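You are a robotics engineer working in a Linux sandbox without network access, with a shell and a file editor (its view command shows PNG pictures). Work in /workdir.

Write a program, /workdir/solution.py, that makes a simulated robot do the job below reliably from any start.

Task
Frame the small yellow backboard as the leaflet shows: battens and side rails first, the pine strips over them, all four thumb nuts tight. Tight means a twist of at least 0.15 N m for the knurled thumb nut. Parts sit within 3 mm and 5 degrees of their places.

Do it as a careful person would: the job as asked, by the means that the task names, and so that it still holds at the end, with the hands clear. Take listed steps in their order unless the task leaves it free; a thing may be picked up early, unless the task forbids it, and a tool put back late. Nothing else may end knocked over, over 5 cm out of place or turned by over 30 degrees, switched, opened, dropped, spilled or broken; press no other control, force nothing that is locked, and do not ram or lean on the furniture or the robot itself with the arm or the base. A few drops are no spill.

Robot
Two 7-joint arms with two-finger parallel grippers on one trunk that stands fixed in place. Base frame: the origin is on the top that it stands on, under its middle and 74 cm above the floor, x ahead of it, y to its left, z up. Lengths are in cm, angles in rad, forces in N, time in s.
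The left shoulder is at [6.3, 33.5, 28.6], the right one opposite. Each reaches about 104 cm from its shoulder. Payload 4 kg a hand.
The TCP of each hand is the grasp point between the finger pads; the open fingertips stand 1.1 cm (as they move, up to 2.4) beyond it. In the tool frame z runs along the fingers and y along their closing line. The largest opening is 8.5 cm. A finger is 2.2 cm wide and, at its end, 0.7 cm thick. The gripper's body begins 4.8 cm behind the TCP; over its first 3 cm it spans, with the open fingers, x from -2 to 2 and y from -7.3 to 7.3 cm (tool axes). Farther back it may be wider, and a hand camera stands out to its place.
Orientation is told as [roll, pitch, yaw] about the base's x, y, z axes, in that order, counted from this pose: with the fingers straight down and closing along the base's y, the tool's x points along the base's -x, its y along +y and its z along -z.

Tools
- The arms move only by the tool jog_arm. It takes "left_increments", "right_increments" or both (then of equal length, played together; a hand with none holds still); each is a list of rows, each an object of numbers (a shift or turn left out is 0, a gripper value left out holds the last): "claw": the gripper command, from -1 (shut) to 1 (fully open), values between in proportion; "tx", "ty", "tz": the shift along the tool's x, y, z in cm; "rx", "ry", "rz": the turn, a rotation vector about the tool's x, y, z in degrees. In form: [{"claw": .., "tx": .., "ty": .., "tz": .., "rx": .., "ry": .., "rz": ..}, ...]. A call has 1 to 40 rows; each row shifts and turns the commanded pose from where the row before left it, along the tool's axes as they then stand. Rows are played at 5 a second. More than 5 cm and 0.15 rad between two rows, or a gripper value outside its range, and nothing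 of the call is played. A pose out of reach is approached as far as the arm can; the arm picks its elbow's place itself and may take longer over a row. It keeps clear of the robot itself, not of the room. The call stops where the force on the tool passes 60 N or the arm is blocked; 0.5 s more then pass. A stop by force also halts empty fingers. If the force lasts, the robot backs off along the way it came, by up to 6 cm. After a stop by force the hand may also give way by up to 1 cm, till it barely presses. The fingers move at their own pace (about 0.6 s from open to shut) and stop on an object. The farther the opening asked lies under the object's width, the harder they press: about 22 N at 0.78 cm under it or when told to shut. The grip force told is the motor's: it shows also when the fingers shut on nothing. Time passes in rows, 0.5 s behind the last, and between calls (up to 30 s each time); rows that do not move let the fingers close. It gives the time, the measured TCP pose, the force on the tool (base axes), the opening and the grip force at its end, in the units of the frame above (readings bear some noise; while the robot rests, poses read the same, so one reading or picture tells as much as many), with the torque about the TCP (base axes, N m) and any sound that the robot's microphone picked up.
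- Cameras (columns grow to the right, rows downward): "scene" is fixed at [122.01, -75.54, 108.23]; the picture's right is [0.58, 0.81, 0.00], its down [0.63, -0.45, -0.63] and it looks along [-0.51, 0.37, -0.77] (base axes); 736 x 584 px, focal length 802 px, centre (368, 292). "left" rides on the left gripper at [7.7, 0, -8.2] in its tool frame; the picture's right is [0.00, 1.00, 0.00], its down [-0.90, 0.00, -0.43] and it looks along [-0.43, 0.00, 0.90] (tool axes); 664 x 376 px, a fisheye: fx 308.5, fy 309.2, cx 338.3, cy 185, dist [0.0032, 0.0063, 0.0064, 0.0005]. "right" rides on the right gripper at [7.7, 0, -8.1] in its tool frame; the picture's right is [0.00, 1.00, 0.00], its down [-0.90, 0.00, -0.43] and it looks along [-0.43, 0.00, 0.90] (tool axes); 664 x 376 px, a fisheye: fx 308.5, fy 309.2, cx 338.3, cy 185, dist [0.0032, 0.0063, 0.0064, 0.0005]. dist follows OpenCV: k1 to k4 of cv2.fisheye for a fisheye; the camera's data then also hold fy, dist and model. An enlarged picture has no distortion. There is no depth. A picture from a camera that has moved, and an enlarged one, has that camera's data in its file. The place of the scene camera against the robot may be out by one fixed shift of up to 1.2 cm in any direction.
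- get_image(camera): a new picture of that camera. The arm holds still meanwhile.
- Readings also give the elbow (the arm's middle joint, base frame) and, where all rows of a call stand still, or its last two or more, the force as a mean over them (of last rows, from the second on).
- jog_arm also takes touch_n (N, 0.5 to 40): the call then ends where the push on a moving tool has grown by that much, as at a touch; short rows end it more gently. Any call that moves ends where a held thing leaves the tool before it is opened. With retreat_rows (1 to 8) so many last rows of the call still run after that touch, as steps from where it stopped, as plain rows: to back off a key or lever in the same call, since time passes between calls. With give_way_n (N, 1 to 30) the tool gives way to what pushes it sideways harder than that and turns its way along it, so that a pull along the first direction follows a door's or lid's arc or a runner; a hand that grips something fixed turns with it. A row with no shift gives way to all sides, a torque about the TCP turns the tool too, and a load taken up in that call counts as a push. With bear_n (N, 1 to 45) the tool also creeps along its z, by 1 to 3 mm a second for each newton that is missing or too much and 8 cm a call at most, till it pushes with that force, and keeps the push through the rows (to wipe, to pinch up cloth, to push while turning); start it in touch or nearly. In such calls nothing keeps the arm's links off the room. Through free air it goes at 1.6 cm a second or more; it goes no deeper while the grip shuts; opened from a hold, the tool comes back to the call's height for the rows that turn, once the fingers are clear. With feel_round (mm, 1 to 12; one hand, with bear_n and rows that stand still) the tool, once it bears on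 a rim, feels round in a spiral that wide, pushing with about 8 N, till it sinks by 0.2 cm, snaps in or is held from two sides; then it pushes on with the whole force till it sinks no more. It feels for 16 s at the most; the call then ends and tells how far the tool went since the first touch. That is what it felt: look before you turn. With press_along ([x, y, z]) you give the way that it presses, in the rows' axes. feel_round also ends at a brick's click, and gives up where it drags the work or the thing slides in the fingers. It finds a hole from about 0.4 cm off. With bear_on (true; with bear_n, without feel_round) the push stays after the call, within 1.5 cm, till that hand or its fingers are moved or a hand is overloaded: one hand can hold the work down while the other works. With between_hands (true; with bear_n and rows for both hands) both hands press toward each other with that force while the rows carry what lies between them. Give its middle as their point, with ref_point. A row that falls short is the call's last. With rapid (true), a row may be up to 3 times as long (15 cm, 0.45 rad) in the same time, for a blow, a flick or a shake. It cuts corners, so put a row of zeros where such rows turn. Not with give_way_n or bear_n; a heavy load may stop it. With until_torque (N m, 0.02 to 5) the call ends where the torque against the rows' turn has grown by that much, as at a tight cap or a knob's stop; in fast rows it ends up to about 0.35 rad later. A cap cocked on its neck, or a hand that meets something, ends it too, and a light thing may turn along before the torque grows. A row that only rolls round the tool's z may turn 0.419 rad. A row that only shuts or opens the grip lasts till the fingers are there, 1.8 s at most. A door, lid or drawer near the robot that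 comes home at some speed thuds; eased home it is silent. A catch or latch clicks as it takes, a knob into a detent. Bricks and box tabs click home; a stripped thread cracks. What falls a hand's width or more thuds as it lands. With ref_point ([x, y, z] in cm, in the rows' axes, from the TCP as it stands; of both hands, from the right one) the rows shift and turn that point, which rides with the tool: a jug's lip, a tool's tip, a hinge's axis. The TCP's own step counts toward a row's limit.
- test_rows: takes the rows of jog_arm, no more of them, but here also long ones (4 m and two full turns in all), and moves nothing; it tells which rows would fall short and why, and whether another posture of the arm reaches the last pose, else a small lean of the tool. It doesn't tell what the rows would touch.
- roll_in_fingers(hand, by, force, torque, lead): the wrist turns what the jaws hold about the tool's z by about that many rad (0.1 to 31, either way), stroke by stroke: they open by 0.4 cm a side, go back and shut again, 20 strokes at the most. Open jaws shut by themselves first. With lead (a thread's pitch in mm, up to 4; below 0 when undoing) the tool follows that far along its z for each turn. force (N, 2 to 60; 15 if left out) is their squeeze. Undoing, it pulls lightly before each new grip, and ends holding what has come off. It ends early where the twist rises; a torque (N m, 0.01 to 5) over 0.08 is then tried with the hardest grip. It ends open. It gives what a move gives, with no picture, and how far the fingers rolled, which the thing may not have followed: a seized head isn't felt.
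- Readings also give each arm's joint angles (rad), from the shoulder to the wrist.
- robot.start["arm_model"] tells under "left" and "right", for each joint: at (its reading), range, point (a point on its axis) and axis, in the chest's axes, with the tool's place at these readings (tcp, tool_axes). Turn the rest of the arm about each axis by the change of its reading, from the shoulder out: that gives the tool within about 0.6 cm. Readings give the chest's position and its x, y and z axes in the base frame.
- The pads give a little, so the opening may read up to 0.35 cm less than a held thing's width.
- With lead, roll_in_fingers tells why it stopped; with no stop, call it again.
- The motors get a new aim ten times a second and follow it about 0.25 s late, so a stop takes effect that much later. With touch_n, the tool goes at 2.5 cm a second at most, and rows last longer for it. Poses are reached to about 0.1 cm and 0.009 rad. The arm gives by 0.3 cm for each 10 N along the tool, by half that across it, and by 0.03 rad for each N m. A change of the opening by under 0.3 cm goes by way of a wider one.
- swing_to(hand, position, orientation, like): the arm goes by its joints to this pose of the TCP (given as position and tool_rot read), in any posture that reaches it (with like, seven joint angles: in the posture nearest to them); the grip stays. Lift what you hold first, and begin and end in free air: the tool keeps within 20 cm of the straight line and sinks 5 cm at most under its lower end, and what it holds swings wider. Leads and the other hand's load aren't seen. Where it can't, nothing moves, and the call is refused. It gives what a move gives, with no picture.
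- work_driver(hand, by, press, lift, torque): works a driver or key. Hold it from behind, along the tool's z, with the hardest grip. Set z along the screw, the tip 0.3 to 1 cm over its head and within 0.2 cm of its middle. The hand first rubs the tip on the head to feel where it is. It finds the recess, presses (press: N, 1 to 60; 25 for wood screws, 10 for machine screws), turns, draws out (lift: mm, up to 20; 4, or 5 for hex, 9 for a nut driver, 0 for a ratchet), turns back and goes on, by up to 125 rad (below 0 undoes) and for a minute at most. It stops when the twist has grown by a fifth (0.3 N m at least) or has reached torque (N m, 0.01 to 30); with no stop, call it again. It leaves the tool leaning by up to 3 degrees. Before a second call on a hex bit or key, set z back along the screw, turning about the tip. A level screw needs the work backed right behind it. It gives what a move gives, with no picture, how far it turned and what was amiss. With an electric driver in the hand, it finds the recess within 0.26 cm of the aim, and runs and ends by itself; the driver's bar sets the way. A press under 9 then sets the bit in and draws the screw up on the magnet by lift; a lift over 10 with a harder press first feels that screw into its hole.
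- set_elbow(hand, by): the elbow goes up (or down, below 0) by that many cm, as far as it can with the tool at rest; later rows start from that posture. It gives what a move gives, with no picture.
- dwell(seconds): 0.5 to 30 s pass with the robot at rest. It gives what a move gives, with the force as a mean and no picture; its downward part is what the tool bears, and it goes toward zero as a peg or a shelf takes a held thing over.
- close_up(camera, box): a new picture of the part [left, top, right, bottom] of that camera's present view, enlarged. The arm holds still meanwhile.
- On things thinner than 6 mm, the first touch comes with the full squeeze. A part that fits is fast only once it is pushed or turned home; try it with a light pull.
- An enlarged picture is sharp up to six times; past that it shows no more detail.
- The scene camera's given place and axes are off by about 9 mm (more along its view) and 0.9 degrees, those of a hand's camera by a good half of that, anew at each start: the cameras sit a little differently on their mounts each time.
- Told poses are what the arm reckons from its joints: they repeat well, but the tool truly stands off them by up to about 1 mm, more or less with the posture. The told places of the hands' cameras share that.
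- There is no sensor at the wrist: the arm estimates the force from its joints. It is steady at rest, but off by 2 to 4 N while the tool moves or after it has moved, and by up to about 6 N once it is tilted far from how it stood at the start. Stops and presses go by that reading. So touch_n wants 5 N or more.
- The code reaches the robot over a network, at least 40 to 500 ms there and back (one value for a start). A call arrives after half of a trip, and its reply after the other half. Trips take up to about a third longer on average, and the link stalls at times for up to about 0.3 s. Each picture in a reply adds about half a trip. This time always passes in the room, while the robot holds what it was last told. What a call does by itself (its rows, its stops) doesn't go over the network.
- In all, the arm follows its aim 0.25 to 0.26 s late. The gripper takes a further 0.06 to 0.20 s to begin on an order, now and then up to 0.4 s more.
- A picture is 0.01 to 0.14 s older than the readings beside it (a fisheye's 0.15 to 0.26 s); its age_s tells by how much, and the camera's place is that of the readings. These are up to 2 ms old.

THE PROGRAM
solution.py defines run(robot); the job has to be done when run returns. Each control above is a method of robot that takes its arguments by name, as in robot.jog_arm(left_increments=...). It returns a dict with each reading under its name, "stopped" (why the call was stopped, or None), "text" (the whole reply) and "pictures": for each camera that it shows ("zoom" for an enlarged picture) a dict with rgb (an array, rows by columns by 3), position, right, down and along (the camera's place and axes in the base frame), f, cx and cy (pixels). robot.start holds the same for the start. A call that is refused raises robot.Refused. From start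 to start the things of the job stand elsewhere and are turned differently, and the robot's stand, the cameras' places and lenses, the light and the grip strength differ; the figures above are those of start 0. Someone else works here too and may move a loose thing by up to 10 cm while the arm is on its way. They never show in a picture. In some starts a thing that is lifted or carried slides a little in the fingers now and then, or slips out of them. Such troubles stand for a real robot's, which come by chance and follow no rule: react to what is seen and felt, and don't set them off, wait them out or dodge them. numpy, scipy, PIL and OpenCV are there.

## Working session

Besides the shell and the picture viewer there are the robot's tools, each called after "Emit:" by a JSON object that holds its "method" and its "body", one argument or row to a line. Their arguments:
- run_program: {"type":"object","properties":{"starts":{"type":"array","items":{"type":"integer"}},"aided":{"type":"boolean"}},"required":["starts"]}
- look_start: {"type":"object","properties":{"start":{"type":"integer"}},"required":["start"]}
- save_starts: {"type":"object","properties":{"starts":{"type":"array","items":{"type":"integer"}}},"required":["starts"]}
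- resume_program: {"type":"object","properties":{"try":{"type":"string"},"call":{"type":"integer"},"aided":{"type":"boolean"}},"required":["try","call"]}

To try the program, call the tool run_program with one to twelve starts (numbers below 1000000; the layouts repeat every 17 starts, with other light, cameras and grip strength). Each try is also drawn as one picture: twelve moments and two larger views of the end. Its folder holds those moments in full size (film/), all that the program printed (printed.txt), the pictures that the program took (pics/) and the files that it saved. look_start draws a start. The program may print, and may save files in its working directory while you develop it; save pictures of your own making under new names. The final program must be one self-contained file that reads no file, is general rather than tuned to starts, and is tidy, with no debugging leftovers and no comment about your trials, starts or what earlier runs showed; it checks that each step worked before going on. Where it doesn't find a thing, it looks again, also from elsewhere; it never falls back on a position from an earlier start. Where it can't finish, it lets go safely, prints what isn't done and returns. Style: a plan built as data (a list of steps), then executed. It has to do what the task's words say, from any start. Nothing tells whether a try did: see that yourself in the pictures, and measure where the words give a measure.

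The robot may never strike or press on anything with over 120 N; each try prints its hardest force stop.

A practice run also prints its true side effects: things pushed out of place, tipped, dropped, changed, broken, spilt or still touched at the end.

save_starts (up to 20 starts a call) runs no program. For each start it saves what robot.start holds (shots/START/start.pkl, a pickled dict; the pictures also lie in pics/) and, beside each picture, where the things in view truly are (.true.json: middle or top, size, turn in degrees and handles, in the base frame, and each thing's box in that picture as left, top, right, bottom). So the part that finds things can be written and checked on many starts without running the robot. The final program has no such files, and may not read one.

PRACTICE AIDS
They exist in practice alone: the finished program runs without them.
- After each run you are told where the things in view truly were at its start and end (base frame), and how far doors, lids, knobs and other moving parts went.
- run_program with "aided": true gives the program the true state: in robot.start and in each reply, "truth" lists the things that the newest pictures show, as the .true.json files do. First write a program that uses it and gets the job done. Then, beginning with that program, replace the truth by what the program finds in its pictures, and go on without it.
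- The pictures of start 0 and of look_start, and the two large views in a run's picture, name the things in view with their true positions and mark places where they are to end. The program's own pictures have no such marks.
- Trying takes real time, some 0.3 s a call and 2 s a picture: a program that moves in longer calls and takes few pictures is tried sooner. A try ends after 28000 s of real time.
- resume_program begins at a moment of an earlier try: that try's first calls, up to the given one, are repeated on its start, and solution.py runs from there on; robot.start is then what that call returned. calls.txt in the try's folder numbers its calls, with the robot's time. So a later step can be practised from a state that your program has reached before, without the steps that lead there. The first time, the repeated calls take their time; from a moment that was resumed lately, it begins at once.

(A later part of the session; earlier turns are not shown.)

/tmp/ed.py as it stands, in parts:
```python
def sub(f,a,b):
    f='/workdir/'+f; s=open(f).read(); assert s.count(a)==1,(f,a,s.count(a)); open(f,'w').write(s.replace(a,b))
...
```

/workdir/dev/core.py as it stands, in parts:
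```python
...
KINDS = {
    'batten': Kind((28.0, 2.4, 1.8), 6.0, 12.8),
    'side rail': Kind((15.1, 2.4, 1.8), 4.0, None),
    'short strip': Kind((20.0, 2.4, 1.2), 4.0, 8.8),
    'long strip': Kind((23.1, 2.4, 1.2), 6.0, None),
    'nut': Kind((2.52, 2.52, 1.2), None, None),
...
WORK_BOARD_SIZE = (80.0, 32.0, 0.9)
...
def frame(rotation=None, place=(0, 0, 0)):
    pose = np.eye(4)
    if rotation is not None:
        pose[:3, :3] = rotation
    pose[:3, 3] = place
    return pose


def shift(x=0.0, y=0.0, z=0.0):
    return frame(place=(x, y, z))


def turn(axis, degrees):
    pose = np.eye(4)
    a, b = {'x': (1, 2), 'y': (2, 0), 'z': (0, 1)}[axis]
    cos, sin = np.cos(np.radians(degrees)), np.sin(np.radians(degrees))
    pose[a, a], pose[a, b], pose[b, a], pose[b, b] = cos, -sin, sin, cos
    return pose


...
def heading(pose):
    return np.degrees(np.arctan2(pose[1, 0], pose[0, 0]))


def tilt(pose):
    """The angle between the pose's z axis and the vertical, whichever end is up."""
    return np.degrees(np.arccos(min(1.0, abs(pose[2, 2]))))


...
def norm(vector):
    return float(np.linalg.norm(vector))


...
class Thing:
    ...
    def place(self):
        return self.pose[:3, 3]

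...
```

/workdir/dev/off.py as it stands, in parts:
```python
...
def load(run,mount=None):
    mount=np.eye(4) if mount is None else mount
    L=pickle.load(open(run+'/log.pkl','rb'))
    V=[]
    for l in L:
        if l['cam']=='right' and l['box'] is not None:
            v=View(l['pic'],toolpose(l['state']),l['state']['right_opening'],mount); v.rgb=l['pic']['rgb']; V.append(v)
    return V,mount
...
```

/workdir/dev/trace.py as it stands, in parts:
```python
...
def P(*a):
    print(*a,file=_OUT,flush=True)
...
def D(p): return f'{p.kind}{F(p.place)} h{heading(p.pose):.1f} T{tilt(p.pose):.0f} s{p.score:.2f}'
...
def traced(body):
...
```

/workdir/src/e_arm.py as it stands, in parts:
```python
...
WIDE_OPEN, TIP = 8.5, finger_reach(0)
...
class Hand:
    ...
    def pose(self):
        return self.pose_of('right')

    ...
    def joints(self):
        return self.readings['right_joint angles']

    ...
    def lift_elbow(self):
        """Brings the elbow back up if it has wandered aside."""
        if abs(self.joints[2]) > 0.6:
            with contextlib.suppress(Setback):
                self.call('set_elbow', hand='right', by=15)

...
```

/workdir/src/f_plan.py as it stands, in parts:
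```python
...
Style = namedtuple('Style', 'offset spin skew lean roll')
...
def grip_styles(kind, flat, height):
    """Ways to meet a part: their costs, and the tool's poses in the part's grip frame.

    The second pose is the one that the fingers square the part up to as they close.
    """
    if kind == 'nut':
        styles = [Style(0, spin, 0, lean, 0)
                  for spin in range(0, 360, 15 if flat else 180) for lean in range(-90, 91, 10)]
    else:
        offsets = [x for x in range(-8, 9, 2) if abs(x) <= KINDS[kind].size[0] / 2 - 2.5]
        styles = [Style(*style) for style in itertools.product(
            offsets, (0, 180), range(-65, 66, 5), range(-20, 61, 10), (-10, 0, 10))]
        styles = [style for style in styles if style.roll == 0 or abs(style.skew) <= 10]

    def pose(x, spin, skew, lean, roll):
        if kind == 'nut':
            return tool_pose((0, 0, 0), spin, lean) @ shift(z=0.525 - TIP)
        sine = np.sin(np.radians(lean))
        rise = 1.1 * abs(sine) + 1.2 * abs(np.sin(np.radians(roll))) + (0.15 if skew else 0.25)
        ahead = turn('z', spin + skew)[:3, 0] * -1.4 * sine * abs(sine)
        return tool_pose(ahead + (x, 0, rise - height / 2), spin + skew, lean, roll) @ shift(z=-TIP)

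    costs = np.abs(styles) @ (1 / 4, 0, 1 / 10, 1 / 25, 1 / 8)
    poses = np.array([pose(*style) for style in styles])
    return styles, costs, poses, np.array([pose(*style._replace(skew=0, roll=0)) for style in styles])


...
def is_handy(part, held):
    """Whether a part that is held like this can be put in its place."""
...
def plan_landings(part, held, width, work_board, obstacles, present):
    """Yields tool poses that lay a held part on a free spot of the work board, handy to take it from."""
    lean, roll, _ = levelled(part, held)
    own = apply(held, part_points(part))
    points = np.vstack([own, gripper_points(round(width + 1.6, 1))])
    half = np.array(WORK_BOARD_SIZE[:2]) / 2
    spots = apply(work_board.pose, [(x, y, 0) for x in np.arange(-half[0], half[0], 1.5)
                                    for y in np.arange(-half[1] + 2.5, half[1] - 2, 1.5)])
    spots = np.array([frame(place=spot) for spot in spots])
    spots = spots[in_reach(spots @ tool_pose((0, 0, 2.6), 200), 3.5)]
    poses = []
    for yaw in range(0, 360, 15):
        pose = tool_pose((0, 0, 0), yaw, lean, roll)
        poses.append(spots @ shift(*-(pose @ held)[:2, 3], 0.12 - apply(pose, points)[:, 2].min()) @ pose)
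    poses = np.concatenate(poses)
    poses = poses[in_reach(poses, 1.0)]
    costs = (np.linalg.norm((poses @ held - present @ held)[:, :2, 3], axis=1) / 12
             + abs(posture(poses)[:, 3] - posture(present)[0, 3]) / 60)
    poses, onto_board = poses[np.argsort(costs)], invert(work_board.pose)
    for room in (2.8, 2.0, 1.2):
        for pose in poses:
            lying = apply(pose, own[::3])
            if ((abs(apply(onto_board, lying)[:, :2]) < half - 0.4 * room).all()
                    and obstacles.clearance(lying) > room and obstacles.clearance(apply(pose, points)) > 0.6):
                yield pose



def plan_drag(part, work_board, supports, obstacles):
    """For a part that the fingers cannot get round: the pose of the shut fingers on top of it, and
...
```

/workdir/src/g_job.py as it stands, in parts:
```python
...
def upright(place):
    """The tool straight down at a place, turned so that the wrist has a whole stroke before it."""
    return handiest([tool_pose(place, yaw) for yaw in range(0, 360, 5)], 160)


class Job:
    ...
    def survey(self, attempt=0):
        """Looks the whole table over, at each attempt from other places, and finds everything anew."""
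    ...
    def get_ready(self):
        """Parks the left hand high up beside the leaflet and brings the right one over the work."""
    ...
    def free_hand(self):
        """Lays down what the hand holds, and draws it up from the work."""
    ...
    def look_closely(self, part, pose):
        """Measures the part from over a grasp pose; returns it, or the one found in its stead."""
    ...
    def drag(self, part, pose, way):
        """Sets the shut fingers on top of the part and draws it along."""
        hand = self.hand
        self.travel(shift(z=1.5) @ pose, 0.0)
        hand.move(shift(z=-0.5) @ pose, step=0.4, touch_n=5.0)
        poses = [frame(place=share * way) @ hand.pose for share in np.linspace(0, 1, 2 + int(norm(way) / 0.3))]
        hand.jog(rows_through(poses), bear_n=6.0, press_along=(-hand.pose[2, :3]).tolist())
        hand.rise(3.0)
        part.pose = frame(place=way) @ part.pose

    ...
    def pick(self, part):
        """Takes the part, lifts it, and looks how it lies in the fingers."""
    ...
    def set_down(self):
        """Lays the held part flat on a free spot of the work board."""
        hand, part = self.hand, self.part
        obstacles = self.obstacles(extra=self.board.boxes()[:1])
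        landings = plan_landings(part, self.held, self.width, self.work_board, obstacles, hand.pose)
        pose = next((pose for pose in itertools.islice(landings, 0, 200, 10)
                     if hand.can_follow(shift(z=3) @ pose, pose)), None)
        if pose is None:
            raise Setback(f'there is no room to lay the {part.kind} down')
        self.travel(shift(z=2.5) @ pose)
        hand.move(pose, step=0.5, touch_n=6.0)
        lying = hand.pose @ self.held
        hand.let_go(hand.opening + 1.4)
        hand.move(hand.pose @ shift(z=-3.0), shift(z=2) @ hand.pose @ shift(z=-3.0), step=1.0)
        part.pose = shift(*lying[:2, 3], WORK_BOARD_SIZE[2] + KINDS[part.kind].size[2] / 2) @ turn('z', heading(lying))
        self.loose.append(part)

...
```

```bash
cd /workdir; cat dev/trace.py dev/x3.py dev/x4.py dev/build.sh dev/lg.sh dev/lq.sh dev/ed.py dev/off.py; nproc
```

```text
# ================= dev tracing =================
import pickle as _pk, time as _tm, traceback as _tb
_OUT=open('out.txt','w'); _T0=_tm.time(); _PICS=[]; _JOB=[None]; _N=[0]
def P(*a):
    print(*a,file=_OUT,flush=True)
def F(x,d=2): return np.array2string(np.round(np.asarray(x,float),d)+0.,separator=',',max_line_width=200,suppress_small=True).replace(' ','')
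def D(p): return f'{p.kind}{F(p.place)} h{heading(p.pose):.1f} T{tilt(p.pose):.0f} s{p.score:.2f}'
def TP(T):
    q=posture(T)[0]; return f'{F(T[:3,3])} yaw{(q[3]+q[1])%360:.1f} l{q[4]:.1f} r{q[5]:.1f} d{q[6]:.0f}'
class _Spy:
    def __init__(s,r): s.r=r; s.start=r.start; s.Refused=r.Refused
    def __getattr__(s,n):
        def f(**k):
            t=_tm.time(); _N[0]+=1
            try: r=getattr(s.r,n)(**k)
            except Exception as e: P('   #%d'%_N[0],n,'EXC',repr(e)[:300]); raise
            rows=k.get('right_increments'); opt={a:b for a,b in k.items() if a not in('right_increments','left_increments','press_along','camera','hand')}
            if n=='close_up': _PICS.append(dict(pic=r['pictures']['zoom'],tool=_JOB[0].hand.pose,opening=_JOB[0].hand.opening,mount=_JOB[0].hand.mount.copy(),call=_N[0],truth=r.get('truth'))); P(f'   #{_N[0]} PIC {len(_PICS)-1}')
            elif n=='test_rows':
                if 'every row' not in r['text']: P(f'   #{_N[0]} test',r['text'][:300].replace('\n',' | '))
            elif 'right_position' in r:
                T=frame(Rotation.from_euler('xyz',r['right_tool_rot']).as_matrix(),r['right_position'])@DOWN
                ex=' | '.join(l for l in r['text'].split('\n') if not l.startswith(('left','right','chest','time_s')) and l.strip())
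                P(f'   #{_N[0]} {n[:4]}{len(rows) if rows else ""}',opt or '',TP(T),'F'+F(r['right_ft_force'],0),'Mz%.2f'%r['right_moment'][2],'o%.2f'%r['right_opening'],'q'+F(r['right_joint angles'],1),'t%.0f/%.0f'%(r['time_s'],_tm.time()-_T0),ex[:400])
            return r
        return f
def _wrap(name,after=None,before=None):
    g=getattr(Job,name)
    def f(self,*a,**k):
        _JOB[0]=self
        if before: P(before(self,*a))
        try: r=g(self,*a,**k)
        except Setback as e: P(' !!',name,e); raise
        if after: P(after(self,r,*a))
        return r
    setattr(Job,name,f)
_wrap('get_ready',lambda s,r:'left elbow '+F(s.hand.readings['left_elbow'])+F(s.hand.readings['left_position']))
_NM={'small yellow backboard':'backboard','yellow frame batten':'batten','brown side rail':'side rail','short pine cover strip':'short strip','long pine cover strip':'long strip','knurled thumb nut':'nut'}
def _cmp(s):
    T={}
    for p in _PICS[-7:]:
        t=p['truth'] or []
        for x in (t['things'] if isinstance(t,dict) else t):
            if x['name'] in _NM and not any(k[0]==_NM[x['name']] and norm(np.subtract(k[1],x['centre']))<.3 for k in T): T[(_NM[x['name']],tuple(x['centre']))]=x
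    out=[]; known=s.loose+[Thing(st.kind,None,s.board.pose@slot(st)) for st in s.done]
    for (k,c),x in T.items():
        if k!='backboard' and not any(p.kind==k and norm(p.place-c)<.45 for p in known): out.append(f' MISSED {k}{F(c)} yaw{x["yaw"]} T{x["tilt"]}')
    for p in s.loose if T else []:
        if not any(p.kind==k and norm(p.place-c)<.45 for k,c in T): out.append(' GHOST '+D(p))
    return ''.join('\n'+o for o in out)
_wrap('survey',lambda s,r,*a:'SURVEY mount'+F(to_twist(s.hand.mount),3)+' '+D(s.board)+' '+D(s.work_board)+'\n  '+'\n  '.join(D(p) for p in s.loose)+_cmp(s))
def _save(s,step,attempt):
    if s.work_board: _pk.dump(dict(board=s.board.pose,wb=s.work_board.pose,loose=[(p.kind,p.pose,p.score) for p in s.loose],done=[PLAN.index(d) for d in s.done],mount=s.hand.mount),open(f'state{_N[0]}.pkl','wb'))
    return f'=== STEP {PLAN.index(step)} {step.action} {step.kind} attempt {attempt} after call {_N[0]}'
_wrap('carry_out',before=_save)
def _H(s): return F(s.held[:3,3])+' rot'+F(np.degrees(to_twist(nearest_twin(s.held@(DOWN if s.held[2,2]<0 else np.eye(4)),np.eye(4)))[3:]),1)
_wrap('drag',before=lambda s,p,T,w:f' DRAG {D(p)} by {F(w)} at {TP(T)}')
_wrap('grasp_for',lambda s,g,p:f' NO GRASP {D(p)}' if g is None else f' grasp {D(p)} -> c{g.cost:.1f} {TP(g.pose)} o{g.opening} skew{(heading(g.pose@g.held)-heading(p.pose)+90)%180-90:.0f} x{g.held[0,3]:.1f}')
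_wrap('recheck',lambda s,r,ps,v:' recheck '+'; '.join(D(p) for p in ps))
_wrap('search',lambda s,r,*v:' search '+'; '.join(D(p) for p in r)+' missing '+str(s.missing()))
_wrap('measure_held',lambda s,r,v:' held '+_H(s)+(f' s{r.score:.2f}' if r else ' UNSEEN')+f' handy={is_handy(s.part,s.held)}',lambda s,v:' held before '+_H(s))
_wrap('line_up',lambda s,r,st:' line_up '+TP(r)+' vs board '+F(handiest(s.seats(st))[:3,3])+f' s{s.last.score:.2f}')
_wrap('overlook',lambda s,r:' overlook '+D(s.board))
_wrap('sight',lambda s,r,st:' SIGHT '+D(r[0])+f' gap{r[1]:.2f} err'+F(to_twist(invert(s.board.pose@slot(st))@r[0].pose),2) if r[0] else ' SIGHT none')
_wrap('set_down',lambda s,r:' set down '+D(s.part)); _wrap('pick'); _wrap('press_again',before=lambda *a:' PRESS AGAIN')
def restore(job,file):
    d=_pk.load(open(file,'rb')); job.hand.mount[:]=d['mount']; sh=BACKBOARD
    job.done=[PLAN[i] for i in d['done']]
    for st in job.done[:12]: sh=sh.joined(SHAPES[st.kind],slot(st))
    job.board=Thing('backboard',sh,d['board'],1); job.work_board=Thing('work board',WORK_BOARD,d['wb'],1)
    job.loose=[Thing(k,SHAPES[k],p,s) for k,p,s in d['loose']]; _JOB[0]=job
_run=run
def traced(body):
    def run(robot):
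        try: body(_Spy(robot))
        except BaseException as e:
            P(_tb.format_exc()); print('CRASH',repr(e)[:200])
        finally:
            for p in _PICS: p['pic']=dict(p['pic'],rgb=cv2.imencode('.jpg',p['pic']['rgb'][...,::-1],[1,96])[1])
            _pk.dump(_PICS,open('views.pkl','wb')); P('END real %.0f cpu %.0f'%(_tm.time()-_T0,_tm.process_time()))
    return run
run=traced(_run)
FULL=globals().get('FULL',1)
_rd=Job.run_down; _sg=Job.sight
def _short(self,step):
    if CORNERS.index((step.x,step.y))<FULL: return _rd(self,step)
    self.hand.holding=False
    self.hand.call('roll_in_fingers',hand='right',by=3,force=15,torque=TIGHT,lead=PITCH); self.release()
def _sight(self,step):
    p,g=_sg(self,step)
    if step.kind=='nut' and p is not None and CORNERS.index((step.x,step.y))>=FULL: g=0
    return p,g
Job.run_down=_short; Job.sight=_sight
PLAN=PLAN[:12+FULL]
def _measure(job):
    step=PLAN[8]; nut,_=job.sight(step); h=job.hand
    pose=upright(nut.place+(0,0,TIP-0.3)); job.travel(shift(z=2.5)@pose,4.2); h.settle(shift(z=2.5)@pose,0,0.1); h.move(pose,step=0.6)
    for grip in (0,1):
        P('MEASURE grip',grip)
        if grip: h.pinch(False)
        for d in [1]*4+[-1]*10+[-3]*5+([3]*12 if grip else []):
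            h.robot.r.jog_arm(right_increments=[{'rz':d},{}]); r=h.robot.r.jog_arm(right_increments=[{},{},{}]); _N[0]+=2; h.readings.update(r)
            print('%d:%.1f/%.2f'%(d,heading(h.pose@DOWN),r['right_moment'][2]),end=' ',file=_OUT)
        P('')
    job.release()
def _body(robot):
    job=Job(robot); job.get_ready()
    ok=all(job.see_to(step) for step in PLAN)
    if ok and FULL: _measure(job)
    job.withdraw(); print('done',len(job.done))
run=traced(_body)
def _body(robot):
    global levelled
    job=Job(robot); job.get_ready(); job.survey(); h=job.hand
    for kind,way in (('nut',(0,2.5,0)),('batten',(2.5,0,0)),('short strip',(0,3.,0))):
        part=min([p for p in job.loose if p.kind==kind and p.place[2]>1.3 and tilt(p.pose)<3],key=lambda p:p.place[0])
        pose=upright(part.place+(0,0,KINDS[kind].size[2]/2+TIP)); part=job.look_closely(part,pose); P('before',D(part))
        job.drag(part,pose,np.array(way)); P('expect',D(part))
        try: P('after',D(job.look_closely(part,pose)))
        except Setback as e: P(e)
    job.travel(tool_pose((45,-20,15),250)); job.travel(tool_pose((35,-20,15),60)); h.call('set_elbow',hand='right',by=-10); h.call('set_elbow',hand='right',by=15); h.call('set_elbow',hand='right',by=15)
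    nut=min([p for p in job.loose if p.kind=='nut'],key=lambda p:abs(p.place[0]-55)); old=levelled
    levelled=lambda part,held:old(part,held@turn('x',180))
    try:
        for i in range(2):
            job.pick(nut); job.set_down(); nut=job.part
    except Setback as e: P('FLIP',e)
    levelled=old
    job.survey(1); nut=min([p for p in job.loose if p.kind=='nut'],key=lambda p:p.pose[2,2]); P('NOW',D(nut),nut.pose[2,2])
    for i in range(4):
        job.pick(nut); ok=is_handy(job.part,job.held); job.set_down(); nut=job.part
        if ok: break
    print('flipped back after',i)
run=traced(_body)
#!/bin/bash
# usage: dev/build.sh [tail files...]  -> core.py (importable) and solution.py (core + tails)
cd /workdir; cat src/[a-z]_*.py > dev/core.py
if [ "$1" != "-n" ]; then cat dev/core.py "$@" > solution.py; fi
#!/bin/bash
# compact log: dev/lg.sh run [from] [to]
sed -n "${2:-1},${3:-9999}p" runs/$1/out.txt | grep -v -E "PIC|jog_1  |search  missing \[\]|held before" | sed -E 's/ q\[[^]]*\]//; s/ Mz[-0-9.]+//; s/stopped in row ([0-9]+) \(right hand\): the force on the tool changed.*/TOUCH\1/; s/^   //; s/\/[0-9]+ / /' | cut -c1-${W:-200}
#!/bin/bash
# compact log with joints: dev/lq.sh run from to
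sed -n "${2:-1},${3:-9999}p" runs/$1/out.txt | grep -v -E "PIC|jog_1  |search  missing \[\]|held before|^  [a-z]" | sed -E 's/ Mz[-0-9.]+//; s/stopped in row ([0-9]+) \(right hand\): the force on the tool changed.*/TOUCH\1/; s/^   //; s/\/[0-9]+ / /; s/\{.position.*\}//; s/stops so far: [0-9]+//' | cut -c1-${W:-200}
def sub(f,a,b):
    f='/workdir/'+f; s=open(f).read(); assert s.count(a)==1,(f,a,s.count(a)); open(f,'w').write(s.replace(a,b))
def cut(f,a,b,new):
    f='/workdir/'+f; s=open(f).read(); assert s.count(a)==1,(f,a); i=s.index(a); j=s.index(b,i+1) if b else len(s); open(f,'w').write(s[:i]+new+s[j:])
import sys,pickle,json,time,numpy as np,cv2
sys.path.insert(0,'/workdir/dev')
from core import *
import core
from mont import mont
DOWN_=np.diag([-1.,1,-1])
def toolpose(s,h='right'): return frame(Rotation.from_euler('xyz',s[h+'_tool_rot']).as_matrix()@DOWN_,s[h+'_position'])
def load(run,mount=None):
    mount=np.eye(4) if mount is None else mount
    L=pickle.load(open(run+'/log.pkl','rb'))
    V=[]
    for l in L:
        if l['cam']=='right' and l['box'] is not None:
            v=View(l['pic'],toolpose(l['state']),l['state']['right_opening'],mount); v.rgb=l['pic']['rgb']; V.append(v)
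    return V,mount
NM={'small yellow backboard':'backboard','yellow frame batten':'batten','brown side rail':'side rail','short pine cover strip':'short strip','long pine cover strip':'long strip','knurled thumb nut':'nut','picture frame leaflet':'leaf','frame work board':'work'}
def truth(start):
    t=json.load(open(f'/workdir/shots/{start%17}/pics/000_scene.true.json'))['things']
    return [(NM[x['name']],np.array(x['centre']),x['yaw'],x['tilt']) for x in t]
def draw(v,things,scale=1,others=(),boxes=False):
    im=cv2.resize(v.rgb,None,fx=scale,fy=scale,interpolation=cv2.INTER_CUBIC)
    for t in things:
        m=v.match(t,0.15,others)
        if m is None: continue
        for p,w in zip(v.pixels(m.seen),m.weights):
            cv2.circle(im,(int((p[0]+.5)*scale),int((p[1]+.5)*scale)),1,(0,0,255) if w>.4 else (255,0,0),-1)
    if boxes:
        for T,h in v.gripper:
            P=v.pixels(apply(invert(v.pose)@T,SIGNS*h))*scale
            for i in range(8):
                for j in (1,2,4):
                    if not i&j and abs(P[[i,i|j]]).max()<5000: cv2.line(im,tuple(P[i].astype(int)),tuple(P[i|j].astype(int)),(0,255,0),1)
    return im
STARTS=[17,19,20,21,22,24,26,28,29,30,31,32]
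def loadv(run):
    L=pickle.load(open(f'/workdir/runs/{run}/views.pkl','rb')); V=[]
    class Lazy(list):
        def __getitem__(s,i):
            l=list.__getitem__(s,i)
            pic=dict(l['pic'],rgb=cv2.imdecode(l['pic']['rgb'],1)[...,::-1].copy())
            v=View(pic,l['tool'],l['opening'],l['mount'].copy()); v.rgb=pic['rgb']; v.call=l['call']; v.opening=l['opening']; return v
    return Lazy(L)
2
```

```bash
cd /workdir/dev; cat > /tmp/e1.py <<'EOF'
from ed import *
sub('src/f_plan.py',"""        styles = [Style(0, spin, 0, lean, 0)
""","""        styles = [Style(flat * np.clip(lean / 40, -0.75, 0.75), spin, 0, lean, 0)
""")
sub('src/f_plan.py',"spin, lean) @ shift(z=0.525 - TIP)","spin, lean) @ shift(x, 0, 0.525 - TIP)")
sub('src/f_plan.py',"""                yield pose



def""","""                yield pose


def""")
sub('src/g_job.py',"""        poses = [frame(place=share * way) @ hand.pose for share in np.linspace(0, 1, 2 + int(norm(way) / 0.3))]
""","""        poses = [frame(place=way / norm(way) * length) @ hand.pose for length in np.arange(0, norm(way) + 0.9, 0.3)]
""")
sub('src/e_arm.py',"if abs(self.joints[2]) > 0.6:","if abs(self.joints[2]) > 0.6 and tilt(self.pose) < 25:")
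sub('src/g_job.py',"""        part.pose = shift(*lying[:2, 3], WORK_BOARD_SIZE[2] + KINDS[part.kind].size[2] / 2) @ turn('z', heading(lying))
""","""        flat = shift(*lying[:2, 3], WORK_BOARD_SIZE[2] + KINDS[part.kind].size[2] / 2) @ turn('z', heading(lying))
        part.pose = flat if tilt(lying) < 70 else lying
""")
EOF
PYTHONPATH=. python3 /tmp/e1.py
cat > x4.py <<'EOF'
def _tr(job,nut):
    t=_PICS[-1]['truth'] or []
    t=[x for x in (t['things'] if isinstance(t,dict) else t) if x['name']=='knurled thumb nut']
    x=min(t,key=lambda x:norm(np.subtract(x['centre'],nut.place))); P('TRUE',x['centre'],x['tilt']); return x
def _body(robot):
    global levelled
    job=Job(robot); job.get_ready(); job.survey(); h=job.hand
    nut=min([p for p in job.loose if p.kind=='nut'],key=lambda p:abs(p.place[0]-58)); old=levelled
    levelled=lambda part,held:old(part,held@turn('x',180))
    for i in range(4):
        try:
            job.pick(nut); job.set_down(); nut=job.part
            nut=job.look_closely(nut,upright(nut.place+(0,0,2.2))); x=_tr(job,nut); P('NOW',D(nut),nut.pose[2,2])
            if x['tilt']>170 or (x['tilt']<5 and x['centre'][2]<1.45): break
        except Setback as e:
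            P('FLIP',e); job.free_hand(); job.survey(1); nut=min([p for p in job.loose if p.kind=='nut'],key=lambda p:norm(p.place-nut.place))
    levelled=old
    job.survey(1); nut=min([p for p in job.loose if p.kind=='nut'],key=lambda p:norm(p.place-nut.place)); P('NOW',D(nut),nut.pose[2,2])
    for i in range(4):
        job.pick(nut); ok=is_handy(job.part,job.held); job.set_down(); nut=job.part
        nut=job.look_closely(nut,upright(nut.place+(0,0,2.2))); x=_tr(job,nut); P('NOW',D(nut),nut.pose[2,2])
        if ok: break
    print('flipped back after',i)
run=traced(_body)
EOF
cd ..; dev/build.sh dev/trace.py dev/x4.py; python3 -c "import solution"; ls runs | tail -8; python3 -c "
import json;print(json.load(open('shots/3/pics/000_scene.true.json'))['things'][-3:])"
```

```text
012_start66
013_start53
013_start57
013_start58
013_start60
014_start51
014_start52
tmp
[{'name': 'knurled thumb nut', 'centre': [61.8, -34.3, 1.2], 'size': [2.5, 2.5, 1.2], 'yaw': 0.0, 'tilt': 90, 'foot_top_z': [-0.5, 2.8], 'box': [348, 358, 360, 374]}, {'name': 'picture frame leaflet', 'centre': [44.5, 16.3, 13.3], 'size': [42.0, 19.3, 26.5], 'yaw': -1.0, 'tilt': 0, 'foot_top_z': [0.0, 26.5], 'box': [439, 56, 669, 293]}, {'name': 'frame work board', 'centre': [52.0, -17.0, 0.5], 'size': [80.0, 32.0, 0.9], 'yaw': 0.0, 'tilt': 0, 'foot_top_z': [0.0, 0.9], 'box': [242, 144, 634, 514]}]
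```

Emit:
{"method": "run_program", "body": {
  "starts": [1,17,6],
  "aided": true
}}

```text
start 1: the program ran to its end; ended at 317 s after 168 calls; force stops 0; side effects: none; picture: runs/015_start1/film.png
truly, at the start (base frame, cm): small yellow backboard middle [52.0, -12.5, 3.4], turned 0.0 degrees; yellow frame batten middle [33.0, -17.0, 1.8], turned 90.0 degrees; yellow frame batten middle [71.0, -17.0, 1.8], turned 90.0 degrees; brown side rail middle [27.3, -22.1, 1.8], turned -79.0 degrees; brown side rail middle [76.5, -17.0, 1.8], turned 90.0 degrees; short pine cover strip middle [22.0, -17.0, 1.5], turned 90.0 degrees; short pine cover strip middle [82.0, -17.0, 1.5], turned 90.0 degrees; long pine cover strip middle [16.5, -17.0, 1.5], turned 90.0 degrees; long pine cover strip middle [87.5, -17.0, 1.5], turned 90.0 degrees; knurled thumb nut middle [43.4, -25.6, 1.5], turned 73.0 degrees; knurled thumb nut middle [46.8, -31.9, 1.5], turned -175.0 degrees; knurled thumb nut middle [57.6, -35.3, 0.6], turned 59.0 degrees; knurled thumb nut middle [57.8, -28.1, 1.5], turned 79.0 degrees; picture frame leaflet middle [57.0, 12.2, 13.3], turned 3.0 degrees; frame work board middle [52.0, -17.0, 0.5], turned 0.0 degrees
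truly, at the end (base frame, cm): small yellow backboard middle [52.0, -12.5, 3.4], turned 0.0 degrees; yellow frame batten middle [33.0, -17.0, 1.8], turned 90.0 degrees; yellow frame batten middle [71.0, -17.0, 1.8], turned 90.0 degrees; brown side rail middle [27.3, -22.1, 1.8], turned -79.0 degrees; brown side rail middle [76.5, -17.0, 1.8], turned 90.0 degrees; short pine cover strip middle [22.0, -17.0, 1.5], turned 90.0 degrees; short pine cover strip middle [82.0, -17.0, 1.5], turned 90.0 degrees; long pine cover strip middle [16.5, -17.0, 1.5], turned 90.0 degrees; long pine cover strip middle [87.5, -17.0, 1.5], turned 90.0 degrees; knurled thumb nut middle [43.4, -25.6, 1.5], turned 73.0 degrees; knurled thumb nut middle [46.8, -31.9, 1.5], turned -175.0 degrees; knurled thumb nut middle [57.0, -30.6, 1.8], turned 67.0 degrees; knurled thumb nut middle [58.8, -29.1, 2.1], turned 91.0 degrees; frame work board middle [52.0, -17.0, 0.5], turned 0.0 degrees; picture frame leaflet middle [57.0, 12.2, 13.3], turned 3.0 degrees
flipped back after 0

start 17: the program ran to its end; ended at 184 s after 117 calls; force stops 0; side effects: none; picture: runs/015_start17/film.png
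truly, at the start (base frame, cm): small yellow backboard middle [53.8, -12.8, 3.4], turned -3.0 degrees; yellow frame batten middle [33.0, -17.0, 1.8], turned 90.0 degrees; yellow frame batten middle [71.0, -17.0, 1.8], turned 90.0 degrees; brown side rail middle [28.2, -9.1, 1.8], turned 86.0 degrees; brown side rail middle [76.5, -17.0, 1.8], turned 90.0 degrees; short pine cover strip middle [22.0, -17.0, 1.5], turned 90.0 degrees; short pine cover strip middle [82.0, -17.0, 1.5], turned 90.0 degrees; long pine cover strip middle [17.0, -23.4, 1.5], turned -86.0 degrees; long pine cover strip middle [90.5, -25.4, 1.5], turned -71.0 degrees; knurled thumb nut middle [43.7, -28.3, 1.5], turned 144.0 degrees; knurled thumb nut middle [27.2, -30.5, 1.5], turned 174.0 degrees; knurled thumb nut middle [66.7, -27.6, 1.5], turned 20.0 degrees; knurled thumb nut middle [58.9, -35.2, 0.6], turned -44.0 degrees; picture frame leaflet middle [53.7, 13.7, 13.3], turned -5.0 degrees; frame work board middle [52.0, -17.0, 0.5], turned 0.0 degrees
truly, at the end (base frame, cm): small yellow backboard middle [53.7, -12.7, 3.4], turned -4.0 degrees; yellow frame batten middle [33.0, -17.0, 1.8], turned 90.0 degrees; yellow frame batten middle [71.0, -17.0, 1.8], turned 90.0 degrees; brown side rail middle [28.2, -9.1, 1.8], turned 86.0 degrees; brown side rail middle [76.5, -17.0, 1.8], turned 90.0 degrees; short pine cover strip middle [22.0, -17.0, 1.5], turned 90.0 degrees; short pine cover strip middle [82.0, -17.0, 1.5], turned 90.0 degrees; long pine cover strip middle [17.0, -23.4, 1.5], turned -86.0 degrees; long pine cover strip middle [90.5, -25.4, 1.5], turned -71.0 degrees; knurled thumb nut middle [43.7, -28.3, 1.5], turned 144.0 degrees; knurled thumb nut middle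 [27.2, -30.5, 1.5], turned 174.0 degrees; knurled thumb nut middle [66.7, -27.6, 1.5], turned 20.0 degrees; knurled thumb nut middle [59.1, -29.9, 2.1], turned -123.0 degrees; frame work board middle [52.0, -17.0, 0.5], turned 0.0 degrees
CRASH Setback('the nut is no longer where it was')

start 6: the program ran to its end; ended at 358 s after 170 calls; force stops 0; side effects: none; picture: runs/015_start6/film.png
truly, at the start (base frame, cm): small yellow backboard middle [52.0, -12.5, 3.4], turned 0.0 degrees; yellow frame batten middle [33.0, -17.0, 1.8], turned 90.0 degrees; yellow frame batten middle [71.0, -17.0, 1.8], turned 90.0 degrees; brown side rail middle [27.5, -17.0, 1.8], turned 90.0 degrees; brown side rail middle [76.6, -24.6, 1.8], turned -98.0 degrees; short pine cover strip middle [22.8, -20.1, 1.5], turned 96.0 degrees; short pine cover strip middle [82.0, -17.0, 1.5], turned 90.0 degrees; long pine cover strip middle [14.0, -9.1, 1.5], turned -102.0 degrees; long pine cover strip middle [98.5, -14.4, 0.6], turned 100.0 degrees; knurled thumb nut middle [43.6, -30.8, 1.5], turned 104.0 degrees; knurled thumb nut middle [36.7, -35.7, 0.6], turned 128.0 degrees; knurled thumb nut middle [69.1, -36.0, 0.6], turned 5.0 degrees; knurled thumb nut middle [54.8, -32.1, 1.5], turned 161.0 degrees; picture frame leaflet middle [58.9, 14.4, 13.3], turned -6.0 degrees; frame work board middle [52.0, -17.0, 0.5], turned 0.0 degrees
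truly, at the end (base frame, cm): small yellow backboard middle [52.0, -12.5, 3.4], turned 0.0 degrees; yellow frame batten middle [33.0, -17.0, 1.8], turned 90.0 degrees; yellow frame batten middle [71.0, -17.0, 1.8], turned 90.0 degrees; brown side rail middle [27.5, -17.0, 1.8], turned 90.0 degrees; brown side rail middle [76.6, -24.6, 1.8], turned -98.0 degrees; short pine cover strip middle [22.8, -20.1, 1.5], turned 96.0 degrees; short pine cover strip middle [82.0, -17.0, 1.5], turned 90.0 degrees; long pine cover strip middle [14.0, -9.1, 1.5], turned -102.0 degrees; long pine cover strip middle [98.5, -14.4, 0.6], turned 100.0 degrees; knurled thumb nut middle [55.5, -29.8, 4.4], turned 15.0 degrees; knurled thumb nut middle [36.7, -35.7, 0.6], turned 128.0 degrees; knurled thumb nut middle [69.1, -36.0, 0.6], turned 5.0 degrees; knurled thumb nut middle [55.3, -29.8, 2.1], turned -170.0 degrees; frame work board middle [52.0, -17.0, 0.5], turned 0.0 degrees
CRASH Setback('the nut is no longer where it was')
```

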